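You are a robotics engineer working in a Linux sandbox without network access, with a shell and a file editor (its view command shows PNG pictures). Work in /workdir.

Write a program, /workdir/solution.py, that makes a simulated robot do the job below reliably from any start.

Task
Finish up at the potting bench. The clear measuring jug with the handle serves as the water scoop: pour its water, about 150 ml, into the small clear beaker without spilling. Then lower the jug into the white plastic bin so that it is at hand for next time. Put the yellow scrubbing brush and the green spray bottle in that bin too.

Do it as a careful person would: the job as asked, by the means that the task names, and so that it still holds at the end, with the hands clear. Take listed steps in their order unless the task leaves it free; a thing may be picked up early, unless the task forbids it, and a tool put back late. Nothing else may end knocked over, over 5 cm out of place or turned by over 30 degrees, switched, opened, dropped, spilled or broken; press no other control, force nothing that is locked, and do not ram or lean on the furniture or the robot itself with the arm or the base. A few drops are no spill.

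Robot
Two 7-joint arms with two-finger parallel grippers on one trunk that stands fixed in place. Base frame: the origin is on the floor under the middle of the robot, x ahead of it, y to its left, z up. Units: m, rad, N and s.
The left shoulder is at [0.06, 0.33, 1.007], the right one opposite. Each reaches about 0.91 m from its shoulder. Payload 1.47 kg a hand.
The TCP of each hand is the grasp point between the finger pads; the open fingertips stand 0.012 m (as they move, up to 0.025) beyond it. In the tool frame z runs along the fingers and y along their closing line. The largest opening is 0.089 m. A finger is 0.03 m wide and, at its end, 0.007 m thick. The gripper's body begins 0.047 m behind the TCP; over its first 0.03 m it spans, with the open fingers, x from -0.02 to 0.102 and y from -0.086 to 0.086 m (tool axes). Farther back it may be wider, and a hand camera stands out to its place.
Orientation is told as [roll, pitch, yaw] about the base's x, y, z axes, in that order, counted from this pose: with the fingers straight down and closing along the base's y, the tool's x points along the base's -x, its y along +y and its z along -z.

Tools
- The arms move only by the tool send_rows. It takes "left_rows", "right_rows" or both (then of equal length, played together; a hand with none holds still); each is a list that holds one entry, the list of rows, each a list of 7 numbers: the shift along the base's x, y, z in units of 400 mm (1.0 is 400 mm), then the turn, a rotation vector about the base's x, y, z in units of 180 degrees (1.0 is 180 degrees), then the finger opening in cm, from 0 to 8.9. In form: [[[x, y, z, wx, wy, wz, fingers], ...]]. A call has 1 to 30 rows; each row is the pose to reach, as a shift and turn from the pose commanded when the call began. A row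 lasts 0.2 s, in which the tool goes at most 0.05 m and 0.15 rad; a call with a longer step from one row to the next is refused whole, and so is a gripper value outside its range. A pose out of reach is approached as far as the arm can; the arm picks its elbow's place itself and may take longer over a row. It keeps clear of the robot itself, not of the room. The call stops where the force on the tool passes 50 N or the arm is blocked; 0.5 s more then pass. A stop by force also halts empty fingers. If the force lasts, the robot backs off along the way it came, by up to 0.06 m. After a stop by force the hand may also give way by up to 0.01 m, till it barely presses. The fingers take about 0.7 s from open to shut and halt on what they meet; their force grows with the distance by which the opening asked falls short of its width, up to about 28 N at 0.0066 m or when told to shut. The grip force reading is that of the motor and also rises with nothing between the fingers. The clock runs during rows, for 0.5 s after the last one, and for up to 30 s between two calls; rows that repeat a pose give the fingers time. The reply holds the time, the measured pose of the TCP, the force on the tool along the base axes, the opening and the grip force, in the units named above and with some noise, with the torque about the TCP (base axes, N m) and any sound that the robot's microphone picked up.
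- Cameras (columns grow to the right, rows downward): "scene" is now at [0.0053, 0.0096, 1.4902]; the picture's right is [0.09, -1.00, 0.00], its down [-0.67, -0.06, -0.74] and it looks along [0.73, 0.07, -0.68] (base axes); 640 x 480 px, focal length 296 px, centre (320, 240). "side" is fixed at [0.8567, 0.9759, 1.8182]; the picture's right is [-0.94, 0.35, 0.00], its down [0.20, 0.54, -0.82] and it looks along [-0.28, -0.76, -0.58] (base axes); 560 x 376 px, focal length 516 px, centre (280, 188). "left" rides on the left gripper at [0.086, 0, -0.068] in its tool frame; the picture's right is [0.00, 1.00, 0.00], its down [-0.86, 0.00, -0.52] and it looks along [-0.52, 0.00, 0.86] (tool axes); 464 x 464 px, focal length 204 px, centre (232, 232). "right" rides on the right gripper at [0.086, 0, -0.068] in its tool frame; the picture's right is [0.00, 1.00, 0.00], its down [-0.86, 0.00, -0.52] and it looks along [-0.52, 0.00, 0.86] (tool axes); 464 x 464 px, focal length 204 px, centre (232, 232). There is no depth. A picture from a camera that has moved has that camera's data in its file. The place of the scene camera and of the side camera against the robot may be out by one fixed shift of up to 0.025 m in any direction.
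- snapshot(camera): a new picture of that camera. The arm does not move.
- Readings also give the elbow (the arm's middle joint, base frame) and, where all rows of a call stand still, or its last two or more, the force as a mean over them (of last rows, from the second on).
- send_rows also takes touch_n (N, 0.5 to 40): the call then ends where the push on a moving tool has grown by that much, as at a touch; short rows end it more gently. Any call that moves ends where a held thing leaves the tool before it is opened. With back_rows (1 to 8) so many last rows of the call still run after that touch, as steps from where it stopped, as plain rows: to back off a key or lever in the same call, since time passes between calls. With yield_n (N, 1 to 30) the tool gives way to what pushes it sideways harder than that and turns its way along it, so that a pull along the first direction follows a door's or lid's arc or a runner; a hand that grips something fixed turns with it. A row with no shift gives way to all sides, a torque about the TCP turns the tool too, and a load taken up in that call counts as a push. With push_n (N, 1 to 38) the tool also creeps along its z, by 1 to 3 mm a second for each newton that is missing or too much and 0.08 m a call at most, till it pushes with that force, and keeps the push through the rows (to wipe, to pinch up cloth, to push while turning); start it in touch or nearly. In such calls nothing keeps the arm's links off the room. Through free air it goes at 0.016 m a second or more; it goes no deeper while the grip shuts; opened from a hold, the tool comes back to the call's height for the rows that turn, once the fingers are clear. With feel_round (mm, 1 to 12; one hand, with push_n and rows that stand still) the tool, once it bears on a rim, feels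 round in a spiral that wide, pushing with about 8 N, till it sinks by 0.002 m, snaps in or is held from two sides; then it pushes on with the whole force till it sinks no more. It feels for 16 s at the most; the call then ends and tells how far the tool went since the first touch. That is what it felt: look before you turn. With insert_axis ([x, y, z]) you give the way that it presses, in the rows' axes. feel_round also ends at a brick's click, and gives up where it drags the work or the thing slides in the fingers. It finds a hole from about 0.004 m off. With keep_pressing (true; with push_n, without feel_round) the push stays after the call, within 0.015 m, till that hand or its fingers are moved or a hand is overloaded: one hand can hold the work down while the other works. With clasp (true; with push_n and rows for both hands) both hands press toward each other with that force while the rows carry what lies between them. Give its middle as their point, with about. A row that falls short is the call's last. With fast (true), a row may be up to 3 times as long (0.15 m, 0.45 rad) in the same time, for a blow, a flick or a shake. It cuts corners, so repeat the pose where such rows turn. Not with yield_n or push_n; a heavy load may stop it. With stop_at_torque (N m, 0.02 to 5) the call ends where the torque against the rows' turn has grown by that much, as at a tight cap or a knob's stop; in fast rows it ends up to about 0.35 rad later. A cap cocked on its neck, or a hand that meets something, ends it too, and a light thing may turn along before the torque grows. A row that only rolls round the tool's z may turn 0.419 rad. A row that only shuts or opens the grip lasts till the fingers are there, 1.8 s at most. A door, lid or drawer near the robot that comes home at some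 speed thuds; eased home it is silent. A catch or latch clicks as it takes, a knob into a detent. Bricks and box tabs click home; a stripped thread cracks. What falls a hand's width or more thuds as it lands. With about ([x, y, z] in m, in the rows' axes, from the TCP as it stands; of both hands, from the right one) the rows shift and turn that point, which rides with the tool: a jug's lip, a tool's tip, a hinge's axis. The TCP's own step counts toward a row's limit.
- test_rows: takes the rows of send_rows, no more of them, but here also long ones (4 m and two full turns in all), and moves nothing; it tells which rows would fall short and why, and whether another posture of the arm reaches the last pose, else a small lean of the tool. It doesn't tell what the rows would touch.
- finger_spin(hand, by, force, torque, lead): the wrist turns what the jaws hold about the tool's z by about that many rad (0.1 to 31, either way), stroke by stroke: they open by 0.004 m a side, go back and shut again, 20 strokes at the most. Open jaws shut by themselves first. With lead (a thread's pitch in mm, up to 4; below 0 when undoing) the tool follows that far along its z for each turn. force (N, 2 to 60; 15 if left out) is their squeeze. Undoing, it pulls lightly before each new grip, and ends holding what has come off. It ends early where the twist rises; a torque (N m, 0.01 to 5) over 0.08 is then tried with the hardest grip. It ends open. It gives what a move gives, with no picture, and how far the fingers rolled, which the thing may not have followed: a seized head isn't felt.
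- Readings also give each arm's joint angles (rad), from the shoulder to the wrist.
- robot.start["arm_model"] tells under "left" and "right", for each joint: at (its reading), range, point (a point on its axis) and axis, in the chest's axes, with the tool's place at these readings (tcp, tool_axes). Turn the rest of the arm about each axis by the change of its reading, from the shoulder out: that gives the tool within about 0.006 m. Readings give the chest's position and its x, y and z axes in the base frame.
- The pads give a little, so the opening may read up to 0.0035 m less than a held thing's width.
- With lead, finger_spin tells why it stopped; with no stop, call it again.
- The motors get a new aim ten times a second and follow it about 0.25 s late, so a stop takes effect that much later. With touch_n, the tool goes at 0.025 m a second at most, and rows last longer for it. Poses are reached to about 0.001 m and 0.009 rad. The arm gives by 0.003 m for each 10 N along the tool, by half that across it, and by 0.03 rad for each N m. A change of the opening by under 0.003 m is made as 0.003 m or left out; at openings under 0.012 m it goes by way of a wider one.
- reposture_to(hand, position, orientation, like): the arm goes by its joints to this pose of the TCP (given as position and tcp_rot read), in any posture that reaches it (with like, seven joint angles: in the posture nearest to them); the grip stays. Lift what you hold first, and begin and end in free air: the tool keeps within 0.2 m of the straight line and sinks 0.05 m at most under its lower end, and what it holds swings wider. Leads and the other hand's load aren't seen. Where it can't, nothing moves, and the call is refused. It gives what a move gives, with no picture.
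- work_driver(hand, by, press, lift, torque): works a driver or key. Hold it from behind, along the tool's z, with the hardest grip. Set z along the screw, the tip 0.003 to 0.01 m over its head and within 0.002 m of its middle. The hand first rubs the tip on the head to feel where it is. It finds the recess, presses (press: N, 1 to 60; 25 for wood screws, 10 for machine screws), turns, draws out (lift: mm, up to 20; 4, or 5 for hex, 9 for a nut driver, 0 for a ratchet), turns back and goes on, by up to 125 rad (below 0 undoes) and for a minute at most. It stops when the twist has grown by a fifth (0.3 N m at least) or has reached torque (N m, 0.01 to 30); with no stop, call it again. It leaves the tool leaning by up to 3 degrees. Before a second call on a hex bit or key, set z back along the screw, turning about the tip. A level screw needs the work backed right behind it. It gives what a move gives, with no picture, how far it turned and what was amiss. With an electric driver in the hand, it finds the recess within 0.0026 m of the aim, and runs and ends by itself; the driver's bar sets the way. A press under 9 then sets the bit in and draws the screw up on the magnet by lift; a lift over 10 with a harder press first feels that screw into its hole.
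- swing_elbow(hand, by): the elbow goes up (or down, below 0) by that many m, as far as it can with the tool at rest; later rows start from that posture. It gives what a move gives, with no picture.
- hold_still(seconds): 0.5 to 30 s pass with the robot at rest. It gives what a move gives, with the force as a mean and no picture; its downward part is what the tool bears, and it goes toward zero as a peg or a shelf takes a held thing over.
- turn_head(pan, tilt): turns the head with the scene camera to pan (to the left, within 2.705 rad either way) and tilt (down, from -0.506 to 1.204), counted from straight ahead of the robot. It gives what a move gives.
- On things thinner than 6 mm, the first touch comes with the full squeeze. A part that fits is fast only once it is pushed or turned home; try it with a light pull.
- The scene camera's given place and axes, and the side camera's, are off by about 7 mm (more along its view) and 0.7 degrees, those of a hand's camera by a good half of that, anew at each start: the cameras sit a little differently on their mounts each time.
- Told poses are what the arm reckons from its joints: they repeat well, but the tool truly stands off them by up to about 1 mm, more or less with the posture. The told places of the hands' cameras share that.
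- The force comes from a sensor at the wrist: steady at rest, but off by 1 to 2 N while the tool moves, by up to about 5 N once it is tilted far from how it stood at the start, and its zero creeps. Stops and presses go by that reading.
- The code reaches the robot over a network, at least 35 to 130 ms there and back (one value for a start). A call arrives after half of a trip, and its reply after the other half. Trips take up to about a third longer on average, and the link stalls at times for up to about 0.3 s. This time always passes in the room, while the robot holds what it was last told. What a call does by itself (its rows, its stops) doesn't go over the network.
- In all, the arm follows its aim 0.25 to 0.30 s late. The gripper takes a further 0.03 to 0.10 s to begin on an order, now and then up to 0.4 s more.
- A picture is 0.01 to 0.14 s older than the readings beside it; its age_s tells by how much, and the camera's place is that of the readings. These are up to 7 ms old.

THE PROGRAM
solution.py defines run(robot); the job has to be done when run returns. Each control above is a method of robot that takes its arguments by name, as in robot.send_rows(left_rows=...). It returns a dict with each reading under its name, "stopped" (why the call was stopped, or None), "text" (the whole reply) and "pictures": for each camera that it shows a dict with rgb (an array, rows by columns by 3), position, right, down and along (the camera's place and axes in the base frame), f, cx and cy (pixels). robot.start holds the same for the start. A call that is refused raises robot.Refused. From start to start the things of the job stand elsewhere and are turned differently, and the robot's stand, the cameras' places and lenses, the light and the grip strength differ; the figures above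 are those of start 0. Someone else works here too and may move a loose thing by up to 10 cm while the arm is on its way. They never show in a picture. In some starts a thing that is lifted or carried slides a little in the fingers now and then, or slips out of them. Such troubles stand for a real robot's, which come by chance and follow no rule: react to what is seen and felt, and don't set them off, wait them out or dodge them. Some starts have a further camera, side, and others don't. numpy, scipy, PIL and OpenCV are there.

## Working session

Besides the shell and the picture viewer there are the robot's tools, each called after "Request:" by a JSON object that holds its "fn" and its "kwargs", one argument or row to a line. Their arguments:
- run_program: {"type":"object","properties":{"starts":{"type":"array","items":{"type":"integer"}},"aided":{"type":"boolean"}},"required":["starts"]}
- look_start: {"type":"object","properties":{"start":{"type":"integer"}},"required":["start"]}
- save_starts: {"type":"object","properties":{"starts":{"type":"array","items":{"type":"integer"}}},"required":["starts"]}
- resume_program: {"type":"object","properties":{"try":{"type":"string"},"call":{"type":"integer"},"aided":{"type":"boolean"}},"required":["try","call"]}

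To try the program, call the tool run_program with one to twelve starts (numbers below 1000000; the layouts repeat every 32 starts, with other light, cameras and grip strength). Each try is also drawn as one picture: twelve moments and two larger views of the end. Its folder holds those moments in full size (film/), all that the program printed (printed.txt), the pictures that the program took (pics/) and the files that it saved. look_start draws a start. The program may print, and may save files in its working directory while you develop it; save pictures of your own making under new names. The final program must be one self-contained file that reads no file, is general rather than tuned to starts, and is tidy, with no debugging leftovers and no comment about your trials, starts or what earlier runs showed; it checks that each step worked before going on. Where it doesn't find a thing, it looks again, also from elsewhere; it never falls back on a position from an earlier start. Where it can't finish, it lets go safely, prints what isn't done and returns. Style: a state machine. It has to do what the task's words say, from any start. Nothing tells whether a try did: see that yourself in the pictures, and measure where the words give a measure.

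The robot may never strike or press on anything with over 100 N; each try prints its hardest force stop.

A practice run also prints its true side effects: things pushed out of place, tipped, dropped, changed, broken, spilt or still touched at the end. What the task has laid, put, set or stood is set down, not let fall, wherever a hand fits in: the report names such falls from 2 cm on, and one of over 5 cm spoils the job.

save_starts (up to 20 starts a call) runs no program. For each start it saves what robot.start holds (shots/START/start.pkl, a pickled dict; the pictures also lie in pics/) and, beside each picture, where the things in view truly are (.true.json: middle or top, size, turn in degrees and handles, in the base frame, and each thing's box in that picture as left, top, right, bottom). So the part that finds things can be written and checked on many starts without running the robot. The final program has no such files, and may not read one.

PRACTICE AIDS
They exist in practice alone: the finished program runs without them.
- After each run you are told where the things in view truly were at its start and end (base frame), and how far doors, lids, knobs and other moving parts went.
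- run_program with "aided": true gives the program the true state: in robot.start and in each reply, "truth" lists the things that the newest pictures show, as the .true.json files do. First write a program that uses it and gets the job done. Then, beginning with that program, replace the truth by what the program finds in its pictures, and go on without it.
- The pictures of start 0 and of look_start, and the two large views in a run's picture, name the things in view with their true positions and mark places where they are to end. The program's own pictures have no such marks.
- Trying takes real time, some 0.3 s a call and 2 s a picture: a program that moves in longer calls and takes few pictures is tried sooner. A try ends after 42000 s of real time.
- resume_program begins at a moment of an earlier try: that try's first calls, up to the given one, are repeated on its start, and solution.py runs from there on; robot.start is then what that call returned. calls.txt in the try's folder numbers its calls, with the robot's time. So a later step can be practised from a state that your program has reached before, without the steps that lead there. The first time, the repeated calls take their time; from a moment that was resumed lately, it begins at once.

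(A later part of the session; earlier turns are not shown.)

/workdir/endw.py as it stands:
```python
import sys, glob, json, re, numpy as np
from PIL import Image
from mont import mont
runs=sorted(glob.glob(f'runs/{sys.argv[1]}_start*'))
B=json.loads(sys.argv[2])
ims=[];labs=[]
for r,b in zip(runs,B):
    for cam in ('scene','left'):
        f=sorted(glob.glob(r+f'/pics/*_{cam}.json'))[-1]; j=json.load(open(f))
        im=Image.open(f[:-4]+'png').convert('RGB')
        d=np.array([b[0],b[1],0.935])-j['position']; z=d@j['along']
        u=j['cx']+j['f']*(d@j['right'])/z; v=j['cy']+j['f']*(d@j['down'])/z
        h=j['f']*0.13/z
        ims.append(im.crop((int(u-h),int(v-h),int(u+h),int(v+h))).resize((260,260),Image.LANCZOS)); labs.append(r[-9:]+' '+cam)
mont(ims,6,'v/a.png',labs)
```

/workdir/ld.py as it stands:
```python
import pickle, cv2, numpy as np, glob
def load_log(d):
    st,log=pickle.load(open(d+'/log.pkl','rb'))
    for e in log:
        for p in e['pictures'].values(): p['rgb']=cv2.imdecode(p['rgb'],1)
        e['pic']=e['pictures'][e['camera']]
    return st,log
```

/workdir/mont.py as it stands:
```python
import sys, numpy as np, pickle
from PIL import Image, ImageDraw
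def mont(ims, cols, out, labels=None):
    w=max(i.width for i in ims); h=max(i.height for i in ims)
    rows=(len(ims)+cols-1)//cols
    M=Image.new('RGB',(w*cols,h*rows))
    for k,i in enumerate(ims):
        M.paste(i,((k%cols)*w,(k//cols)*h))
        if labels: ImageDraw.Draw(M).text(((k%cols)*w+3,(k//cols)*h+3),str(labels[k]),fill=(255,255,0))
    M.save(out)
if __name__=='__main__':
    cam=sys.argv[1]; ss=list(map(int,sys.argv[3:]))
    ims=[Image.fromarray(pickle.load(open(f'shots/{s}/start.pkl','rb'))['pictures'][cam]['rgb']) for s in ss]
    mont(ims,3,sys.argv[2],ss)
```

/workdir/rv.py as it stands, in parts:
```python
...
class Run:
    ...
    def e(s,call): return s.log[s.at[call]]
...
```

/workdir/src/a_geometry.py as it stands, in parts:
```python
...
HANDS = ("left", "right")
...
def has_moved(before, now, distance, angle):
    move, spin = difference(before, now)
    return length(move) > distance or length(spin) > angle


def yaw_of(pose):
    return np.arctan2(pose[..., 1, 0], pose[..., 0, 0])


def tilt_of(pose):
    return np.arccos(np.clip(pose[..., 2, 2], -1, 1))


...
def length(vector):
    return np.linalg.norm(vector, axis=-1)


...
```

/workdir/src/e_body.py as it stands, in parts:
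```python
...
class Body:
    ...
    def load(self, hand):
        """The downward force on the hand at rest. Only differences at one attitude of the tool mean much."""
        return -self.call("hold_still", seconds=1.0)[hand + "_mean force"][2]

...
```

```bash
cd /workdir && ls runs | grep 030; ls runs/030_start3216 2>/dev/null; cat story.py; export OMP_NUM_THREADS=1; mv runs/030_start3216 /tmp/ 2>/dev/null; python3 endw.py 030 "[[0.407,-0.083],[0.382,0.053],[0.42,0.073],[0.62,0.176],[0.407,-0.09],[0.407,-0.198],[0.48,0.165],[0.343,0.016],[0.652,0.149],[0.389,-0.099],[0.347,-0.108]]"; python3 - <<'E'
from pl import *
for d in sorted(glob.glob('runs/030_*')):
    calls=pickle.load(open(f'{d}/calls.pkl','rb')); L={}; fmax=0
    for c in calls:
        r=c['reply']
        for h in HANDS:
            if h+'_contact_force' in r: fmax=max(fmax,length(np.array(r[h+'_contact_force'])))
        if c['name']=='hold_still' and c['tags'][1]=='load' and c['errand']['name']=='jug':
            L.setdefault(c['tags'][2],[]).append(-r[c['errand']['hand']+'_mean force'][2])
    print(d[5:],f"water out {L['bring_to_beaker'][0]-L['tip_back'][0]:.2f} N; max force {fmax:.1f}")
calls=pickle.load(open('runs/030_start3215/calls.pkl','rb')); last=None
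for i,c in enumerate(calls,1):
    if c['world']:
        b=c['world']['things']['bin']
        if last is None or not np.allclose(b,last): print(i,calls[i-2]['tags'][3:7],b[:2,3],np.degrees(yaw_of(b)))
        last=b
E
```

```text
030_start3212
030_start3213
030_start3214
030_start3215
030_start3217
030_start3218
030_start3219
030_start3220
030_start3221
030_start3222
030_start3223
"""story.py RUN...: the states of a run in short, with the true and the believed pose of the thing at each errand."""
from rv import *
ST=('survey','approach','take','bring_to_beaker','pour','tip_back','draw_in','bring','set_down','check_place','recover','put_back','stand_up')
AB=dict(zip(ST,'sv ap tk bb po tb di br sd cp RE PB SU'.split()))
for d in sys.argv[1:]:
    calls=pickle.load(open(f'runs/{d}/calls.pkl','rb')); print('==',d); last=None; line=''; truth={}; name=None
    for i,c in enumerate(calls,1):
        for t in c['reply'].get('truth') or []: truth[t['name']]=t
        st=[t for t in c['tags'] if t in ST]; s=st[-1] if st else None
        if s!=last and s:
            if s=='approach':
                e=c['errand']; name=e['name']; P=c['world']['things'][name]; t=truth.get(TN[name])
                line+=f"\n {i} {name} {e['hand'][0]} true {np.round(t['centre'],2).tolist()} tilt {t.get('tilt',0)} err {short(name,P,[t])}:"
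            line+=f' {AB[s]}'+(str(i) if s=='recover' else '')
        last=s
    print(line[:1500]); w=calls[-1]['world']
    print('  END',*[f"{n} {np.round(truth[TN[n]]['centre'],2).tolist()} tilt {truth[TN[n]].get('tilt',0)};" for n in STOW_ORDER])
030_start3212 water out 1.71 N; max force 5.7
030_start3213 water out 1.49 N; max force 5.2
030_start3214 water out 1.65 N; max force 6.8
030_start3215 water out 1.50 N; max force 5.6
030_start3217 water out 1.70 N; max force 6.2
030_start3218 water out 1.63 N; max force 5.2
030_start3219 water out 1.66 N; max force 5.8
030_start3220 water out 1.37 N; max force 10.0
030_start3221 water out 1.42 N; max force 5.7
030_start3222 water out 1.48 N; max force 6.2
030_start3223 water out 1.33 N; max force 7.4
9 ['look_for', 'survey', 'run', 'run'] [ 0.745 -0.066] 92.04416406146942
43 ['look_all_round', 'bring', 'run', 'run'] [ 0.74  -0.065] 92.27043628819706
58 ['look_for', 'survey', 'run', 'run'] [ 0.745 -0.065] 92.23371394540757
79 ['look_all_round', 'bring', 'run', 'run'] [ 0.741 -0.062] 91.93338225192848
94 ['look_for', 'survey', 'run', 'run'] [ 0.745 -0.066] 92.11444792363947
115 ['look_all_round', 'bring', 'run', 'run'] [ 0.746 -0.054] 91.95490055913668
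119 ['look_all_round', 'recover', 'run', 'run'] [ 0.746 -0.055] 92.0718119345202
123 ['look_all_round', 'bring', 'run', 'run'] [ 0.747 -0.056] 92.1923772827882
140 ['look_for', 'survey', 'run', 'run'] [ 0.745 -0.064] 92.3813119141243
162 ['look_all_round', 'bring', 'run', 'run'] [ 0.738 -0.064] 92.29416874780456
166 ['look_all_round', 'bring', 'run', 'run'] [ 0.747 -0.061] 92.55997516351437
```

View /workdir/v/a.png

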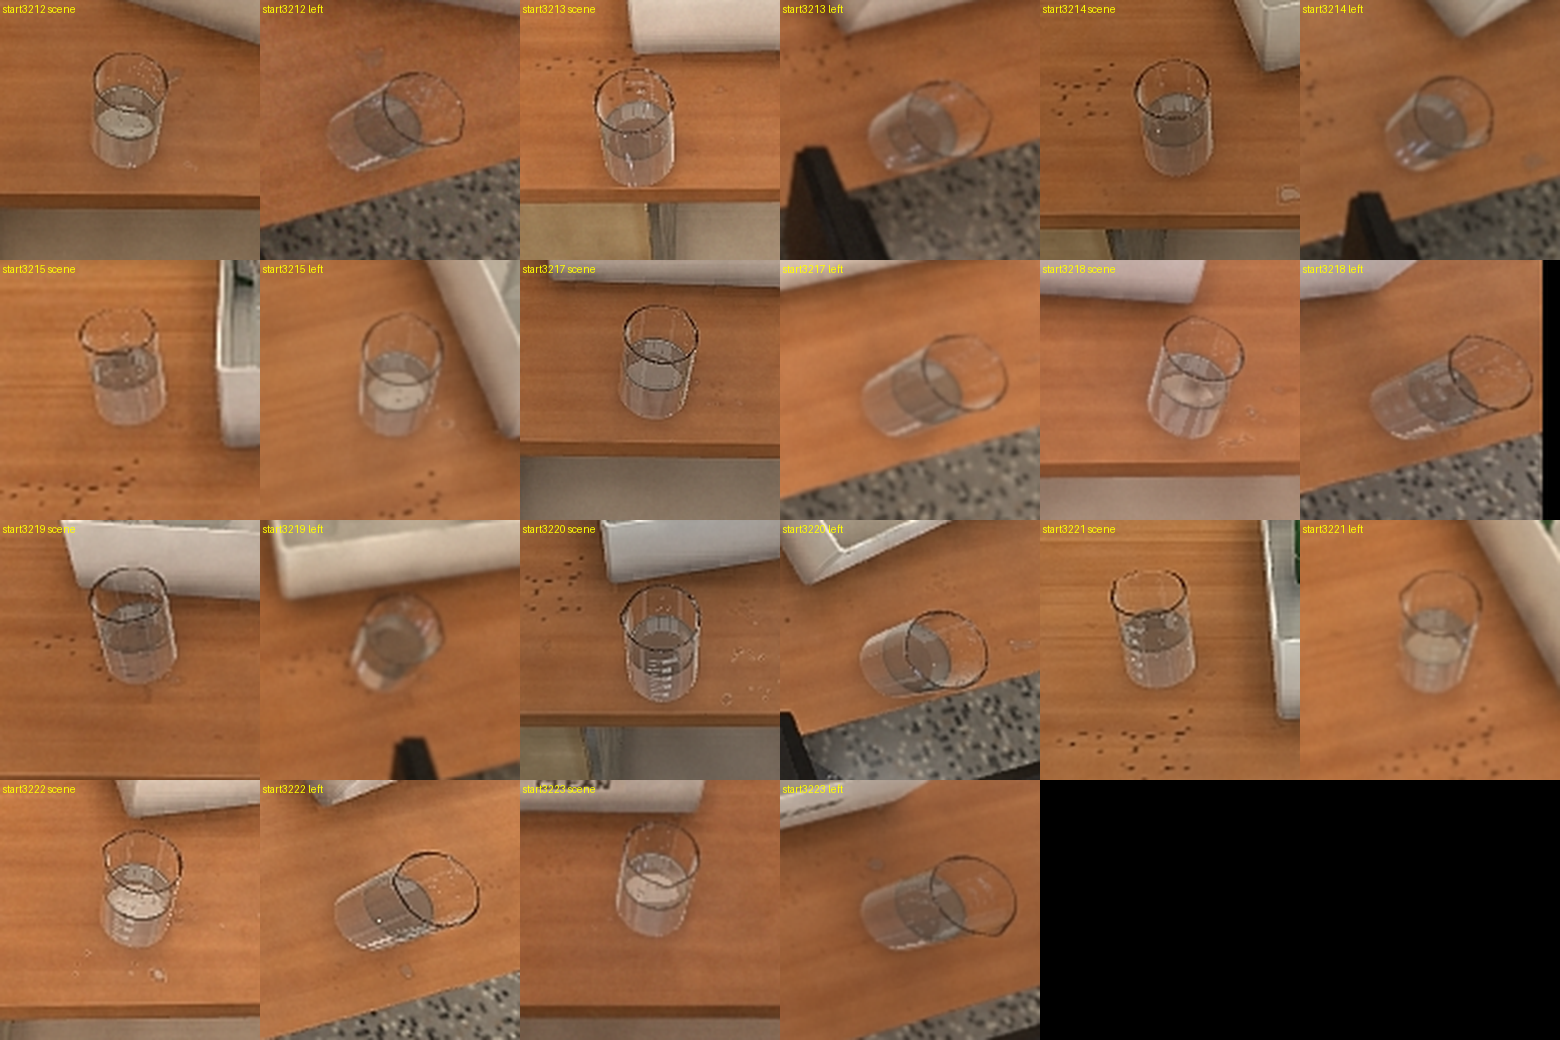

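```bash
cd /workdir && export OMP_NUM_THREADS=1; python3 - <<'E'
from pl import *
from mont import mont
ims=[];labs=[]
for d in sorted(glob.glob('runs/030_*')):
    st,log=load_log(d)
    b=[e for e in log if 'draw_in' in e['tags'] or 'tip_back' in e['tags']][0]
    ims.append(Image.fromarray(b['pic']['rgb']).resize((400,400))); labs.append(d[-4:])
mont(ims,4,'v/a.png',labs)
E
```

```text
(no output)
```

View /workdir/v/a.png

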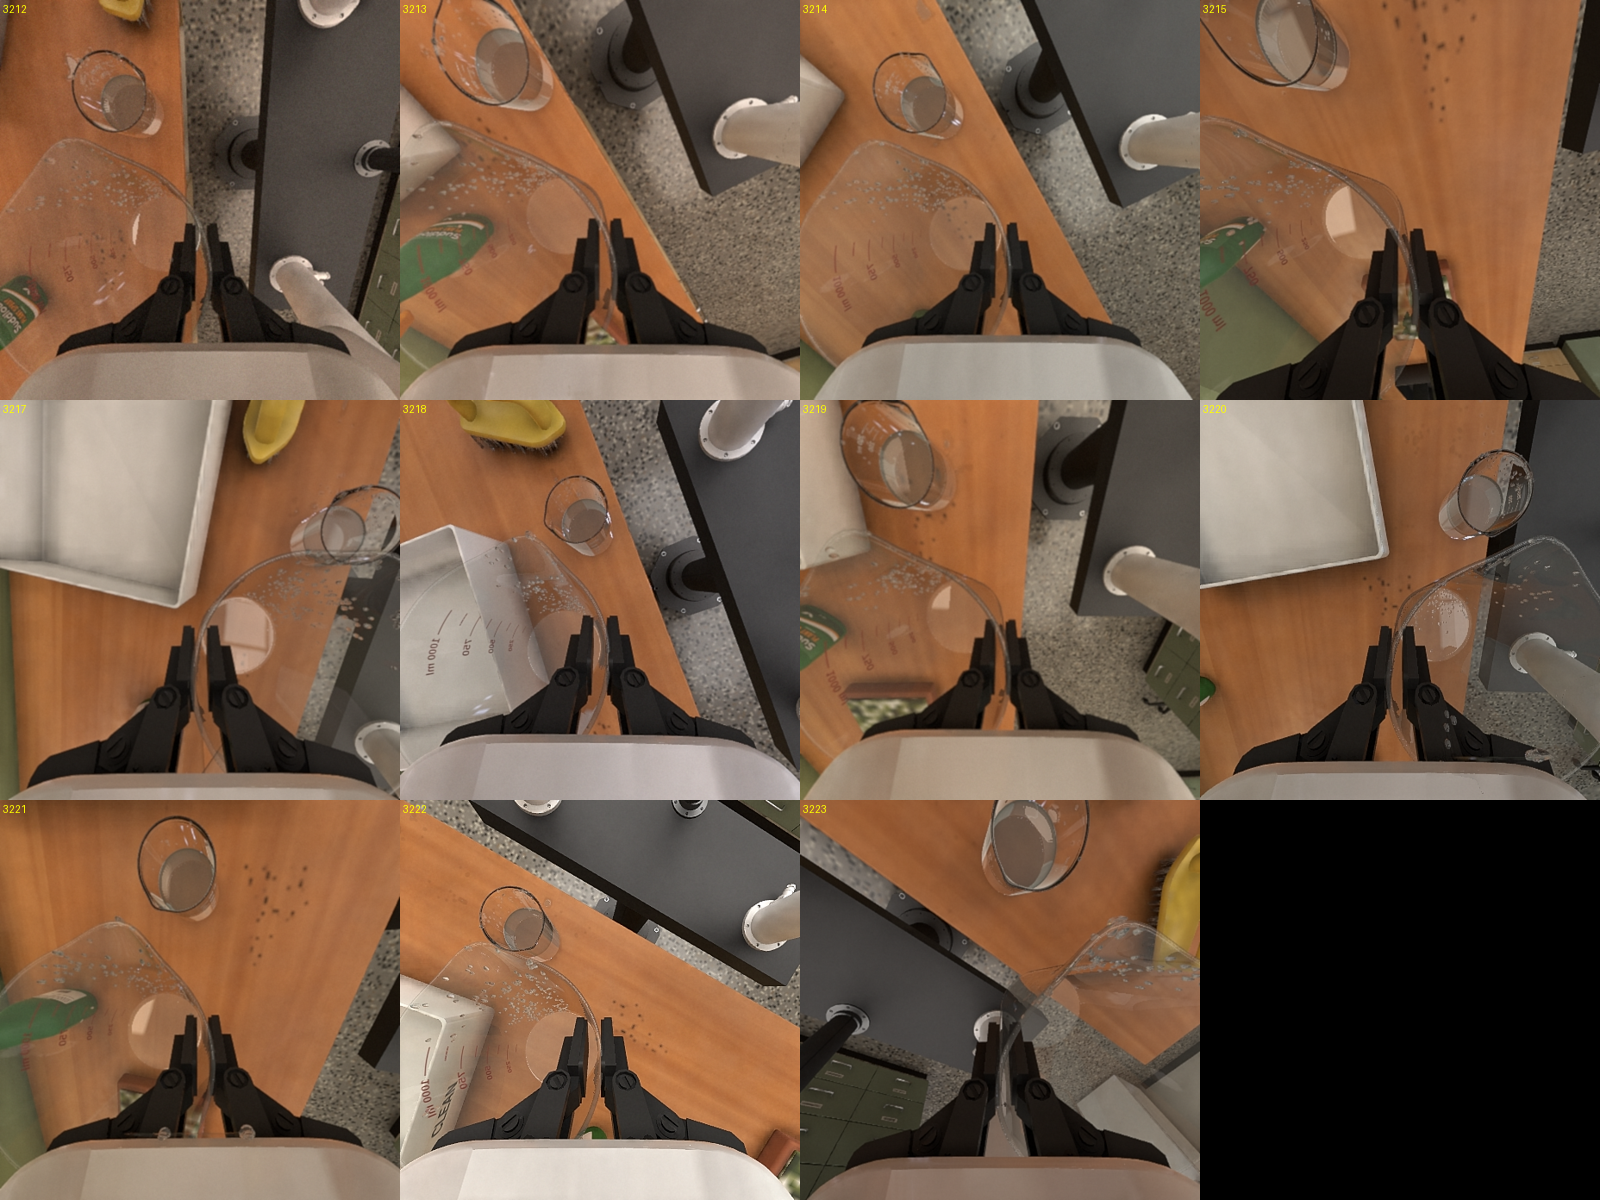

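Request:
{"fn": "run_program", "kwargs": {
  "starts": [3224,3225,3226,3227,3228,3229,3230,3231,3248,3232,3233,3242],
  "aided": false
}}

```text
start 3224: the program ran to its end; ended at 579 s after 258 calls; force stops 0; side effects: none; picture: runs/031_start3224/film.png
truly, at the start (base frame, m): measuring jug middle [0.425, 0.242, 0.972], turned -122.0 degrees; lab beaker middle [0.332, -0.119, 0.947], turned 109.0 degrees; linen basket middle [0.678, -0.14, 0.95], turned 6.0 degrees; bench brush middle [0.398, -0.313, 0.942], turned 81.0 degrees; plant mister middle [0.7, 0.227, 1.012], turned -152.0 degrees
truly, at the end (base frame, m): measuring jug middle [0.68, -0.078, 0.976], turned 127.0 degrees; lab beaker middle [0.332, -0.119, 0.947], turned 109.0 degrees; linen basket middle [0.678, -0.14, 0.95], turned 6.0 degrees; bench brush middle [0.705, -0.231, 0.946], turned -144.0 degrees; plant mister middle [0.607, -0.184, 1.016], turned 156.0 degrees; plant mister trigger middle [0.635, -0.196, 1.084], turned to -0.0 degrees (shut 0.0, open 20.0)
truly, parts that move: plant mister trigger turns from 0 (shut) to 20 (open) degrees: -0 at the start, -0 to -0 on the way, -0 at the end
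Trouble in pour: the beaker does not show where it was.
Trouble in pour: the beaker does not show where it was.
Trouble in pour: the beaker does not show where it was.
Trouble in pour: the beaker does not show where it was.
Trouble in pour: the beaker does not show where it was.
Trouble in pour: the beaker does not show where it was.
Done: the water is in the beaker; the jug, the brush and the spray bottle are in the bin.

start 3225: the program ran to its end; ended at 257 s after 130 calls; force stops 0; side effects: none; picture: runs/031_start3225/film.png
truly, at the start (base frame, m): measuring jug middle [0.489, 0.347, 0.972], turned 135.0 degrees; lab beaker middle [0.389, -0.089, 0.947], turned -115.0 degrees; linen basket middle [0.696, -0.057, 0.95], turned 0.0 degrees; bench brush middle [0.554, -0.363, 0.942], turned 120.0 degrees; plant mister middle [0.795, 0.358, 1.012], turned -41.0 degrees
truly, at the end (base frame, m): measuring jug middle [0.645, -0.002, 0.976], turned 125.0 degrees; lab beaker middle [0.389, -0.089, 0.947], turned -115.0 degrees; linen basket middle [0.696, -0.057, 0.95], turned 0.0 degrees; bench brush middle [0.731, -0.137, 0.946], turned -120.0 degrees; plant mister middle [0.607, -0.146, 1.016], turned -89.0 degrees; plant mister trigger middle [0.607, -0.115, 1.084], turned to -0.0 degrees (shut 0.0, open 20.0)
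truly, parts that move: plant mister trigger turns from 0 (shut) to 20 (open) degrees: -0 at the start, -0 to -0 on the way, -0 at the end
Done: the water is in the beaker; the jug, the brush and the spray bottle are in the bin.

start 3226: the program ran to its end; ended at 412 s after 216 calls; force stops 0; side effects: none; picture: runs/031_start3226/film.png
truly, at the start (base frame, m): measuring jug middle [0.46, 0.349, 0.972], turned -46.0 degrees; lab beaker middle [0.484, -0.021, 0.947], turned -167.0 degrees; linen basket middle [0.78, -0.216, 0.95], turned 176.0 degrees; bench brush middle [0.485, -0.197, 0.942], turned 131.0 degrees; plant mister middle [0.653, 0.11, 1.012], turned -53.0 degrees; plant mister trigger middle [0.634, 0.134, 1.08], turned to -0.0 degrees (shut 0.0, open 20.0)
truly, at the end (base frame, m): measuring jug middle [0.74, -0.113, 0.976], turned 150.0 degrees; lab beaker middle [0.484, -0.021, 0.947], turned -167.0 degrees; linen basket middle [0.781, -0.216, 0.95], turned 177.0 degrees; bench brush middle [0.811, -0.253, 0.93], turned 57.0 degrees; plant mister middle [0.679, -0.301, 1.016], turned -95.0 degrees; plant mister trigger middle [0.682, -0.271, 1.084], turned to -0.0 degrees (shut 0.0, open 20.0)
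truly, parts that move: plant mister trigger turns from 0 (shut) to 20 (open) degrees: -0 at the start, -0 to -0 on the way, -0 at the end
Trouble in bring: the right hand was stopped: stopped in row 6 (right hand): the held thing left the tool; the commanded pose is now the measured one.
Trouble in draw_in: the right hand was stopped: stopped in row 5 (right hand): the held thing left the tool; the commanded pose is now the measured one.
Done: the water is in the beaker; the jug, the brush and the spray bottle are in the bin.

start 3227: the program ran to its end; ended at 288 s after 149 calls; force stops 0; side effects: none; picture: runs/031_start3227/film.png
truly, at the start (base frame, m): measuring jug middle [0.425, 0.182, 0.972], turned 58.0 degrees; lab beaker middle [0.414, -0.034, 0.947], turned 151.0 degrees; linen basket middle [0.748, -0.229, 0.95], turned -14.0 degrees; bench brush middle [0.453, -0.215, 0.942], turned -12.0 degrees; plant mister middle [0.588, 0.271, 1.012], turned -115.0 degrees; plant mister trigger middle [0.6, 0.299, 1.08], turned to -0.0 degrees (shut 0.0, open 20.0)
truly, at the end (base frame, m): measuring jug middle [0.744, -0.142, 0.976], turned 136.0 degrees; lab beaker middle [0.414, -0.034, 0.947], turned 151.0 degrees; linen basket middle [0.748, -0.229, 0.95], turned -14.0 degrees; bench brush middle [0.698, -0.314, 0.946], turned -164.0 degrees; plant mister middle [0.672, -0.237, 1.016], turned -165.0 degrees; plant mister trigger middle [0.701, -0.229, 1.084], turned to -0.0 degrees (shut 0.0, open 20.0)
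truly, parts that move: plant mister trigger turns from 0 (shut) to 20 (open) degrees: -0 at the start, -0 to -0 on the way, -0 at the end
Trouble in approach: the brush has been moved.
Done: the water is in the beaker; the jug, the brush and the spray bottle are in the bin.

start 3228: the program ran to its end; ended at 249 s after 130 calls; force stops 0; side effects: none; picture: runs/031_start3228/film.png
truly, at the start (base frame, m): measuring jug middle [0.503, 0.246, 0.972], turned -105.0 degrees; lab beaker middle [0.601, -0.062, 0.947], turned -156.0 degrees; linen basket middle [0.826, -0.182, 0.95], turned -2.0 degrees; bench brush middle [0.491, -0.211, 0.942], turned 38.0 degrees; plant mister middle [0.731, 0.296, 1.012], turned -154.0 degrees
truly, at the end (base frame, m): measuring jug middle [0.812, -0.105, 0.976], turned 129.0 degrees; lab beaker middle [0.601, -0.062, 0.947], turned -156.0 degrees; linen basket middle [0.826, -0.182, 0.95], turned -2.0 degrees; bench brush middle [0.797, -0.259, 0.946], turned 28.0 degrees; plant mister middle [0.735, -0.185, 1.016], turned -127.0 degrees
truly, parts that move: plant mister trigger turns from 0 (shut) to 20 (open) degrees: -0 at the start, -0 to -0 on the way, -0 at the end
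Done: the water is in the beaker; the jug, the brush and the spray bottle are in the bin.

start 3229: the program ran to its end; ended at 269 s after 146 calls; force stops 0; side effects: none; picture: runs/031_start3229/film.png
truly, at the start (base frame, m): measuring jug middle [0.433, 0.258, 0.972], turned 33.0 degrees; lab beaker middle [0.428, -0.062, 0.947], turned -151.0 degrees; linen basket middle [0.698, -0.1, 0.95], turned -90.0 degrees; bench brush middle [0.564, -0.344, 0.942], turned -29.0 degrees; plant mister middle [0.754, 0.364, 1.012], turned 175.0 degrees
truly, at the end (base frame, m): measuring jug middle [0.654, -0.092, 0.976], turned 83.0 degrees; lab beaker middle [0.428, -0.062, 0.947], turned -151.0 degrees; linen basket middle [0.698, -0.1, 0.95], turned -90.0 degrees; bench brush middle [0.809, -0.116, 0.946], turned 60.0 degrees; plant mister middle [0.754, -0.003, 1.016], turned 147.0 degrees
truly, parts that move: plant mister trigger turns from 0 (shut) to 20 (open) degrees: -0 at the start, -0 to -0 on the way, -0 at the end
Trouble in approach: the brush has been moved.
Done: the water is in the beaker; the jug, the brush and the spray bottle are in the bin.

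start 3230: the program ran to its end; ended at 573 s after 294 calls; force stops 0; side effects: none; picture: runs/031_start3230/film.png
truly, at the start (base frame, m): measuring jug middle [0.558, 0.236, 0.972], turned 40.0 degrees; lab beaker middle [0.386, 0.024, 0.947], turned 124.0 degrees; linen basket middle [0.729, -0.104, 0.95], turned -76.0 degrees; bench brush middle [0.551, -0.407, 0.942], turned -108.0 degrees; plant mister middle [0.891, 0.312, 1.012], turned 20.0 degrees
truly, at the end (base frame, m): measuring jug middle [0.64, -0.09, 0.976], turned 129.0 degrees; lab beaker middle [0.386, 0.024, 0.947], turned 124.0 degrees; linen basket middle [0.729, -0.104, 0.95], turned -76.0 degrees; bench brush middle [0.814, -0.134, 0.946], turned 44.0 degrees; plant mister middle [0.762, -0.018, 1.016], turned 48.0 degrees
truly, parts that move: plant mister trigger turns from 0 (shut) to 20 (open) degrees: -0 at the start, -0 to -0 on the way, -0 at the end
Trouble in approach: the brush has been moved.
Trouble in bring: the left hand was stopped: stopped in row 13 (left hand): the held thing left the tool; the commanded pose is now the measured one.
Done: the water is in the beaker; the jug, the brush and the spray bottle are in the bin.

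start 3231: the program ran to its end; ended at 670 s after 343 calls; force stops 0; side effects: none; picture: runs/031_start3231/film.png
truly, at the start (base frame, m): measuring jug middle [0.425, 0.175, 0.972], turned -25.0 degrees; lab beaker middle [0.45, -0.043, 0.947], turned 46.0 degrees; linen basket middle [0.698, -0.1, 0.95], turned -90.0 degrees; bench brush middle [0.415, -0.204, 0.942], turned -170.0 degrees; plant mister middle [0.855, 0.155, 1.012], turned -68.0 degrees
truly, at the end (base frame, m): measuring jug middle [0.795, -0.197, 0.983], turned 139.0 degrees; lab beaker middle [0.45, -0.043, 0.947], turned 46.0 degrees; linen basket middle [0.717, -0.122, 0.95], turned -93.0 degrees; bench brush middle [0.768, -0.074, 0.946], turned 176.0 degrees; plant mister middle [0.588, -0.045, 1.016], turned -64.0 degrees; plant mister trigger middle [0.575, -0.018, 1.084], turned to -0.0 degrees (shut 0.0, open 20.0)
truly, parts that move: plant mister trigger turns from 0 (shut) to 20 (open) degrees: -0 at the start, -0 to -0 on the way, -0 at the end
Trouble in bring: the right hand was stopped: stopped in row 6 (right hand): the force on the tool changed by as much as was asked; the commanded pose now lies on the row's line, as far along as the tool got.
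Trouble in bring: the right hand was stopped: stopped in row 8 (right hand): the force on the tool changed by as much as was asked; the commanded pose now lies on the row's line, as far along as the tool got.
Trouble in bring: the right hand was stopped: stopped in row 6 (right hand): the force on the tool changed by as much as was asked; the commanded pose now lies on the row's line, as far along as the tool got.
Trouble in bring: the bin has been moved.
Trouble in draw_in: the right hand was stopped: stopped in row 5 (right hand): the held thing left the tool; the commanded pose is now the measured one.
Trouble in bring: the right hand was stopped: stopped in row 6 (right hand): the force on the tool changed by as much as was asked; the commanded pose now lies on the row's line, as far along as the tool got.
Trouble in bring: the bin has been moved.
Trouble in bring: the bin has been moved.
Trouble in bring: the bin has been moved.
Done: the water is in the beaker; the jug, the brush and the spray bottle are in the bin.

start 3248: the program ran to its end; ended at 280 s after 142 calls; force stops 0; side effects: none; picture: runs/031_start3248/film.png
truly, at the start (base frame, m): measuring jug middle [0.444, 0.277, 0.972], turned 67.0 degrees; lab beaker middle [0.405, -0.068, 0.947], turned 40.0 degrees; linen basket middle [0.734, -0.18, 0.95], turned -75.0 degrees; bench brush middle [0.398, -0.276, 0.942], turned 94.0 degrees; plant mister middle [0.705, 0.287, 1.012], turned -12.0 degrees
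truly, at the end (base frame, m): measuring jug middle [0.658, -0.13, 0.976], turned 161.0 degrees; lab beaker middle [0.405, -0.068, 0.947], turned 40.0 degrees; linen basket middle [0.734, -0.18, 0.95], turned -75.0 degrees; bench brush middle [0.692, -0.262, 0.946], turned -135.0 degrees; plant mister middle [0.826, -0.072, 1.016], turned -138.0 degrees
truly, parts that move: plant mister trigger turns from 0 (shut) to 20 (open) degrees: -0 at the start, -0 to -0 on the way, -0 at the end
Done: the water is in the beaker; the jug, the brush and the spray bottle are in the bin.

start 3232: the program ran to its end; ended at 245 s after 130 calls; force stops 0; side effects: none; picture: runs/031_start3232/film.png
truly, at the start (base frame, m): measuring jug middle [0.424, 0.272, 0.972], turned -126.0 degrees; lab beaker middle [0.462, -0.09, 0.947], turned 174.0 degrees; linen basket middle [0.769, -0.006, 0.95], turned 2.0 degrees; bench brush middle [0.671, -0.313, 0.942], turned 8.0 degrees; plant mister middle [0.664, 0.326, 1.012], turned -90.0 degrees
truly, at the end (base frame, m): measuring jug middle [0.726, 0.029, 0.976], turned 150.0 degrees; lab beaker middle [0.462, -0.09, 0.947], turned 174.0 degrees; linen basket middle [0.769, -0.006, 0.95], turned 2.0 degrees; bench brush middle [0.728, -0.102, 0.946], turned 31.0 degrees; plant mister middle [0.852, 0.123, 1.016], turned -150.0 degrees
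truly, parts that move: plant mister trigger turns from 0 (shut) to 20 (open) degrees: -0 at the start, -0 to -0 on the way, -0 at the end
Done: the water is in the beaker; the jug, the brush and the spray bottle are in the bin.

start 3233: the program ran to its end; ended at 249 s after 130 calls; force stops 0; side effects: none; picture: runs/031_start3233/film.png
truly, at the start (base frame, m): measuring jug middle [0.522, 0.221, 0.972], turned -42.0 degrees; lab beaker middle [0.47, -0.031, 0.947], turned -121.0 degrees; linen basket middle [0.751, -0.135, 0.95], turned -94.0 degrees; bench brush middle [0.607, -0.435, 0.942], turned -10.0 degrees; plant mister middle [0.775, 0.194, 1.012], turned -126.0 degrees
truly, at the end (base frame, m): measuring jug middle [0.706, -0.095, 0.976], turned -88.0 degrees; lab beaker middle [0.47, -0.031, 0.947], turned -121.0 degrees; linen basket middle [0.751, -0.135, 0.95], turned -94.0 degrees; bench brush middle [0.828, -0.184, 0.946], turned 26.0 degrees; plant mister middle [0.641, -0.222, 1.016], turned 176.0 degrees; plant mister trigger middle [0.671, -0.224, 1.084], turned to -0.0 degrees (shut 0.0, open 20.0)
truly, parts that move: plant mister trigger turns from 0 (shut) to 20 (open) degrees: -0 at the start, -0 to -0 on the way, -0 at the end
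Done: the water is in the beaker; the jug, the brush and the spray bottle are in the bin.

start 3242: the program ran to its end; ended at 393 s after 218 calls; force stops 0; side effects: none; picture: runs/031_start3242/film.png
truly, at the start (base frame, m): measuring jug middle [0.577, 0.065, 0.972], turned 12.0 degrees; lab beaker middle [0.446, -0.092, 0.947], turned -57.0 degrees; linen basket middle [0.709, -0.237, 0.95], turned -169.0 degrees; bench brush middle [0.434, -0.398, 0.942], turned 127.0 degrees; plant mister middle [0.763, 0.19, 1.012], turned 139.0 degrees
truly, at the end (base frame, m): measuring jug middle [0.648, -0.19, 0.976], turned 134.0 degrees; lab beaker middle [0.446, -0.092, 0.947], turned -57.0 degrees; linen basket middle [0.709, -0.237, 0.95], turned -169.0 degrees; bench brush middle [0.701, -0.334, 0.946], turned 42.0 degrees; plant mister middle [0.74, -0.099, 1.016], turned 131.0 degrees
truly, parts that move: plant mister trigger turns from 0 (shut) to 20 (open) degrees: -0 at the start, -0 to -0 on the way, -0 at the end
Trouble in approach: the brush has been moved.
Done: the water is in the beaker; the jug, the brush and the spray bottle are in the bin.
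```

View /workdir/runs/031_start3231/film.png

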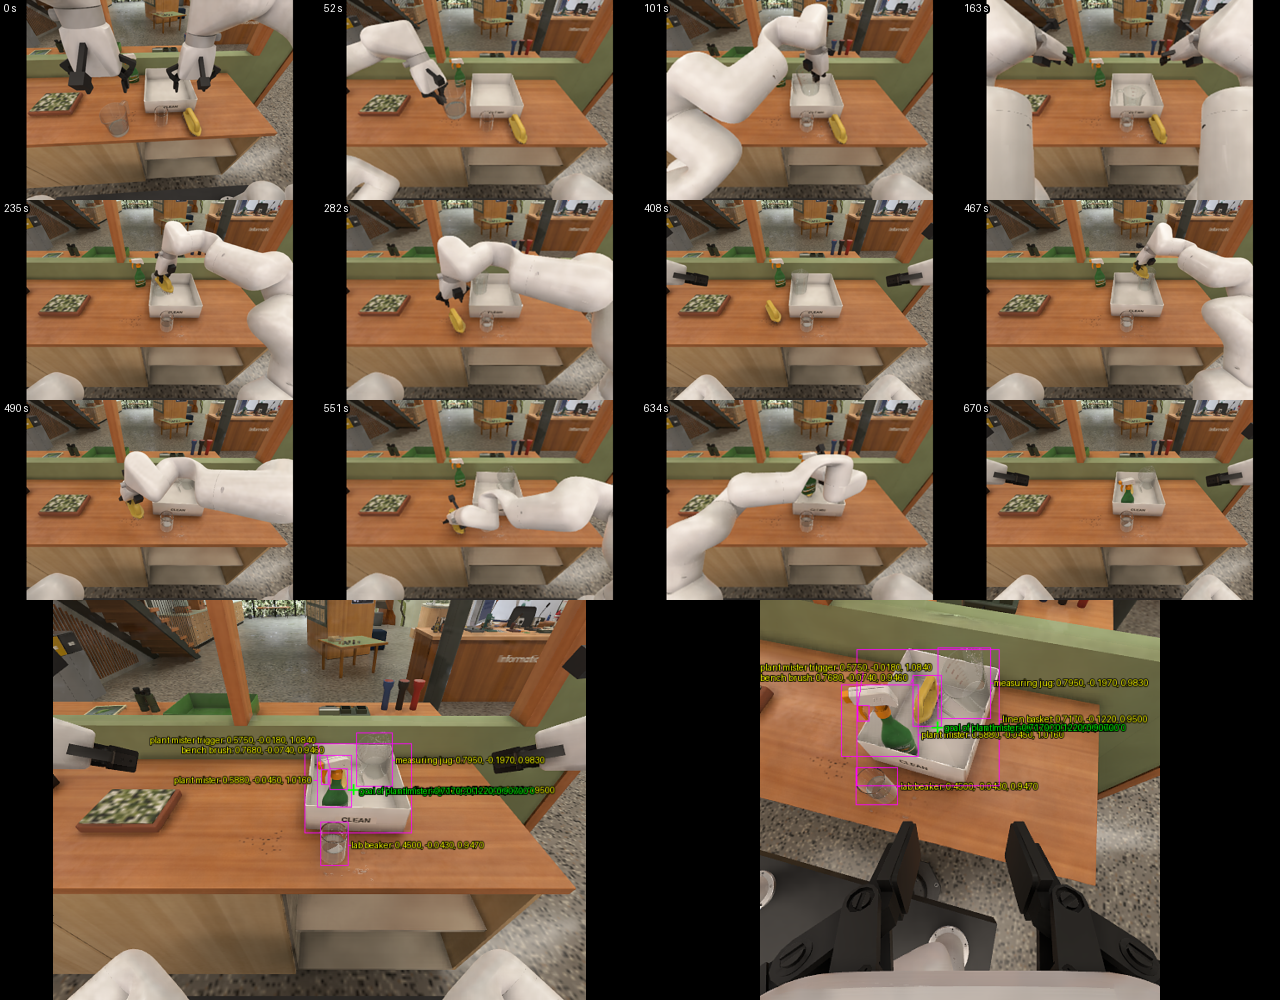

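```bash
cd /workdir && cat rv.py; cat > story2.py <<'E'
"""story2.py RUN: the states of an unaided run, with the believed poses."""
from rv import *
ST=('survey','approach','take','bring_to_beaker','pour','tip_back','draw_in','bring','set_down','check_place','recover','put_back','stand_up')
d=sys.argv[1]; calls=pickle.load(open(f'runs/{d}/calls.pkl','rb')); last=None; seen={}
for i,c in enumerate(calls,1):
    st=[t for t in c['tags'] if t in ST]; s=st[-1] if st else None; e=c['errand']; ch=[]
    for n,P in (c['world'] or {'things':{}})['things'].items():
        if (n not in seen or has_moved(seen[n],P,0.004,0.05)) and not (e and e['name']==n and e['hold'] is not None and s not in('set_down',)):
            ch.append(f"{n} {np.round(P[:3,3],3).tolist()} y{np.degrees(yaw_of(P)):.0f} t{np.degrees(tilt_of(P)):.0f}"); seen[n]=P
    stop=c['reply'].get('stopped')
    if s!=last or ch or (stop and s!='set_down'): print(i,s,e and e['name']+' '+e['hand'][0],*ch,(stop or '')[:60] if s!='set_down' else '')
    last=s
E
export OMP_NUM_THREADS=1; python3 story2.py 031_start3231
```

```text
"""Helpers to replay the perception of a recorded run (solution.py namespace from src)."""
import pickle, json, glob, time, sys
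exec(''.join(open(f'/workdir/src/{f}.py').read() for f in ('a_geometry','b_arm','c_plan','e_body','d_eyes','f_job')))
np.set_printoptions(precision=3,suppress=True,linewidth=200)
from ld import load_log
from PIL import Image
from mont import mont
NAMES={'measuring jug':('jug',-0.015),'lab beaker':('beaker',0.002),'linen basket':('bin',0),'bench brush':('brush',0),'plant mister':('bottle',0.0075)}
TN={v[0]:k for k,v in NAMES.items()}
CEN={'jug':(0.015,0,0.0725),'brush':(0,0,0.042),'bottle':(-0.0075,0,0.1125),'bin':(0,0,.05),'beaker':(-0.002,0,.0475)}; HAN={'jug':(0.0955,0,0.08),'brush':(-0.0098,0,0.075)}
def true_things(lst):
    out={}
    for t in lst:
        if t['name'] in NAMES:
            n,dx=NAMES[t['name']]; out[n]=place(t['centre'][0],t['centre'][1],t.get('foot_top_z',[BENCH])[0],rad(t['yaw']))@shift(dx,0,0)
    return out
def tool_of(r,hand):
    pose = shift(*r[hand + "_position"]); pose[:3, :3] = Rotation.from_euler("xyz", r[hand + "_tcp_rot"]).as_matrix()
    return pose @ FINGERS_DOWN
def view_of(e,C):
    c=e['camera']; return View(e['pic'],C[c],None if c=='scene' else (tool_of(e['readings'],c),e['readings'][c+'_width']))
def errs(n,P,t):
    o=[np.round((carry_points(P,np.array([CEN[n]]))[0]-t['centre'])*1000).astype(int)]
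    if n in HAN: o.append(np.round((carry_points(P,np.array([HAN[n]]))[0]-t['handles'][0])*1000).astype(int))
    return np.hstack(o+[round(np.degrees(tilt_of(P)))-t.get('tilt',0)])
def short(n,P,truth):
    t=[t for t in truth or [] if t['name']==TN[n]]
    if P is None: return 'None'
    if not t: return '?'
    a=errs(n,P,t[0]); return f'{np.abs(a[:-1]).max()}/{a[-1]}'
def overlay(v,rgb,items,scale=1,col=(0,255,255)):
    im=cv2.resize(rgb,None,fx=scale,fy=scale,interpolation=cv2.INTER_CUBIC).copy()
    for name,P in items:
      if SHAPES[name].parts:
        for _,part in SHAPES[name].parts:
            px=(v.project(carry_points(P,part))+0.5)*scale-0.5
            cv2.polylines(im,[cv2.convexHull(np.round(np.clip(px,-3000,3000)*8).astype(np.int32))],True,col,1,cv2.LINE_AA,3)
      else:
        for c in LOOKS[name].curves:
            px=(v.project(carry_points(P,c.points))+0.5)*scale-0.5
            for p in px: cv2.circle(im,tuple(int(x) for x in np.round(np.clip(p,-3000,3000))),1,col,-1)
    return im
def crop(v,im,point,scale,size=400):
    c=((v.project(np.array([point]))[0]+0.5)*scale).astype(int)
    return Image.fromarray(im).crop((c[0]-size//2,c[1]-size//2,c[0]+size//2,c[1]+size//2))
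class Run:
    def __init__(s,d):
        s.st,s.log=load_log('/workdir/runs/'+d); s.d=d
        s.at={e['call']:i for i,e in enumerate(s.log)}
        cams=[e['cams'] for e in s.log if e.get('cams')]
        if cams: s.C={c:Camera(**k) for c,k in cams[-1].items()}
        else:
            s.C={c:Camera() for c in ('left','right','scene')}
            eyes=Eyes.__new__(Eyes); eyes.first_views=[View(s.st['pictures'][h],s.C[h],(tool_of(s.st,h),s.st[h+'_width'])) for h in HANDS]
            eyes.get_bearings([view_of(e,s.C) for e in s.log[:3]])
    def views(s,*calls): return [view_of(s.log[s.at[c]],s.C) for c in calls]
    def e(s,call): return s.log[s.at[call]]
    def world(s,call): return World(**s.e(call)['world'])
    def truth(s,*calls): return [t for c in calls for t in s.e(c)['truth'] or []]
    def groups(s):
        out=[]
        for e in s.log:
            if out and e['call']==out[-1][-1]+1 and e['camera'] not in [s.e(c)['camera'] for c in out[-1]] and s.e(out[-1][-1])['camera']!='scene' and s.e(out[-1][0])['camera']=='left': out[-1].append(e['call'])
            else: out.append([e['call']])
        return out
    def state(s,call): return [t for t in s.e(call)['tags'] if t not in('call','picture','look','g','<listcomp>','<module>','run')]
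from scipy.optimize import least_squares
SIZE={'jug':(0.173,0.12,0.145),'brush':(0.163,0.063,0.084),'bottle':(0.099,0.053,0.225)}
def true_pose(n,t,guess):
    corners=np.array(CEN[n])+combinations(*[(-a/2,a/2) for a in t['size']]).T
    def pose(x): return advance(guess,x[:3],x[3:])
    def res(x):
        P=pose(x); r=[*(carry_points(P,np.array([CEN[n]]))[0]-t['centre'])/0.0004,(np.degrees(tilt_of(P))-t.get('tilt',0))/0.4]
        if n in HAN and t.get('handles'): r+=[*(carry_points(P,np.array([HAN[n]]))[0]-t['handles'][0])/0.0004]
        if np.degrees(tilt_of(P))<50: r.append(np.degrees(wrap(yaw_of(P)-rad(t['yaw'])))/0.6)
        if 'foot_top_z' in t:
            z=carry_points(P,corners)[:,2]; r+=[(z.min()-t['foot_top_z'][0])/0.0005,(z.max()-t['foot_top_z'][1])/0.0005]
        return np.r_[r,x[3:]/0.3]
    s=least_squares(res,np.zeros(6),x_scale=[.001]*3+[.01]*3); return pose(s.x),np.abs(s.fun).max()
2 survey None 
9 approach jug l bin [0.698, -0.098, 0.9] y-90 t0 brush [0.413, -0.205, 0.9] y-171 t0 bottle [0.86, 0.148, 0.9] y-64 t0 jug [0.411, 0.182, 0.9] y-25 t0 beaker [0.449, -0.041, 0.9] y-131 t0 
16 take jug l 
24 bring_to_beaker jug l 
27 pour jug l 
28 pour jug l beaker [0.449, -0.042, 0.9] y-122 t0 
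32 pour jug l beaker [0.452, -0.04, 0.9] y-111 t0 
34 tip_back jug l 
37 draw_in jug l 
39 bring jug l 
46 bring jug l stopped in row 9 (left hand): the force on the tool changed 
51 bring jug l jug [0.604, -0.068, 1.046] y118 t11 
52 survey None 
66 approach brush r jug [0.602, -0.108, 0.941] y-177 t84 
73 take brush r 
81 draw_in brush r 
83 bring brush r 
87 bring brush r stopped in row 6 (right hand): the force on the tool changed
88 recover brush r 
93 bring brush r beaker [0.447, -0.04, 0.9] y-96 t0 
97 bring brush r stopped in row 8 (right hand): the force on the tool changed
98 recover brush r 
103 bring brush r beaker [0.447, -0.04, 0.9] y-102 t0 
107 bring brush r stopped in row 6 (right hand): the force on the tool changed
108 recover brush r 
113 bring brush r beaker [0.447, -0.04, 0.9] y-98 t0 
117 recover brush r bin [0.698, -0.11, 0.9] y-91 t0 jug [0.602, -0.124, 0.941] y-177 t84 
121 bring brush r bottle [0.86, 0.143, 0.9] y-66 t0 beaker [0.451, -0.042, 0.9] y-107 t0 
125 bring brush r bin [0.7, -0.118, 0.9] y-90 t0 
126 set_down brush r brush [0.466, 0.121, 0.945] y-150 t0 
130 set_down brush r brush [0.466, 0.12, 0.9] y-150 t0 
133 check_place brush r 
134 survey None 
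140 approach brush r bin [0.698, -0.094, 0.9] y-91 t0 bottle [0.859, 0.147, 0.9] y-63 t0 jug [0.599, -0.098, 0.941] y-178 t84 beaker [0.449, -0.041, 0.9] y-103 t0 
148 take brush r 
156 put_back brush r 
157 set_down brush r brush [0.468, 0.122, 0.909] y-150 t1 
161 set_down brush r brush [0.468, 0.122, 0.9] y-150 t0 
164 check_place brush r 
165 survey None 
171 approach brush r 
179 take brush r 
187 draw_in brush r stopped in row 5 (right hand): the held thing left the tool;
188 recover brush r 
192 survey None 
198 approach brush r beaker [0.449, -0.041, 0.9] y-99 t0 brush [0.535, 0.153, 0.9] y-149 t0 
206 take brush r 
214 draw_in brush r 
216 bring brush r 
220 bring brush r stopped in row 6 (right hand): the force on the tool changed
221 recover brush r 
226 bring brush r 
230 recover brush r bin [0.708, -0.108, 0.9] y-92 t0 jug [0.608, -0.11, 0.941] y-179 t84 
234 bring brush r beaker [0.447, -0.04, 0.9] y-86 t0 
238 recover brush r bin [0.717, -0.122, 0.9] y-93 t0 jug [0.617, -0.122, 0.941] y180 t84 
242 bring brush r 
246 recover brush r bin [0.718, -0.137, 0.9] y-94 t0 jug [0.618, -0.135, 0.941] y178 t84 
250 bring brush r bottle [0.859, 0.143, 0.9] y-66 t0 beaker [0.45, -0.043, 0.9] y-91 t0 
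255 set_down brush r brush [0.466, 0.119, 0.946] y-150 t0 
259 set_down brush r brush [0.466, 0.12, 0.9] y-150 t0 
262 check_place brush r 
263 survey None 
269 approach brush r bin [0.717, -0.12, 0.9] y-93 t0 jug [0.619, -0.115, 0.941] y179 t84 beaker [0.449, -0.041, 0.9] y-78 t0 brush [0.462, 0.123, 0.9] y-148 t0 
277 take brush r 
285 draw_in brush r 
287 bring brush r 
292 set_down brush r brush [0.767, -0.076, 1.042] y177 t0 
296 set_down brush r brush [0.767, -0.076, 0.904] y177 t0 
299 check_place brush r 
300 survey None 
306 approach bottle l bottle [0.86, 0.147, 0.9] y-63 t0 beaker [0.449, -0.041, 0.9] y-54 t0 
311 approach bottle l bottle [0.864, 0.15, 0.9] y-67 t0 
313 take bottle l 
321 draw_in bottle l 
323 bring bottle l 
328 set_down bottle l bottle [0.597, -0.051, 1.042] y-63 t0 
332 set_down bottle l bottle [0.597, -0.051, 0.904] y-63 t0 
335 check_place bottle l 
336 survey None bottle [0.597, -0.049, 0.904] y-66 t0 
```

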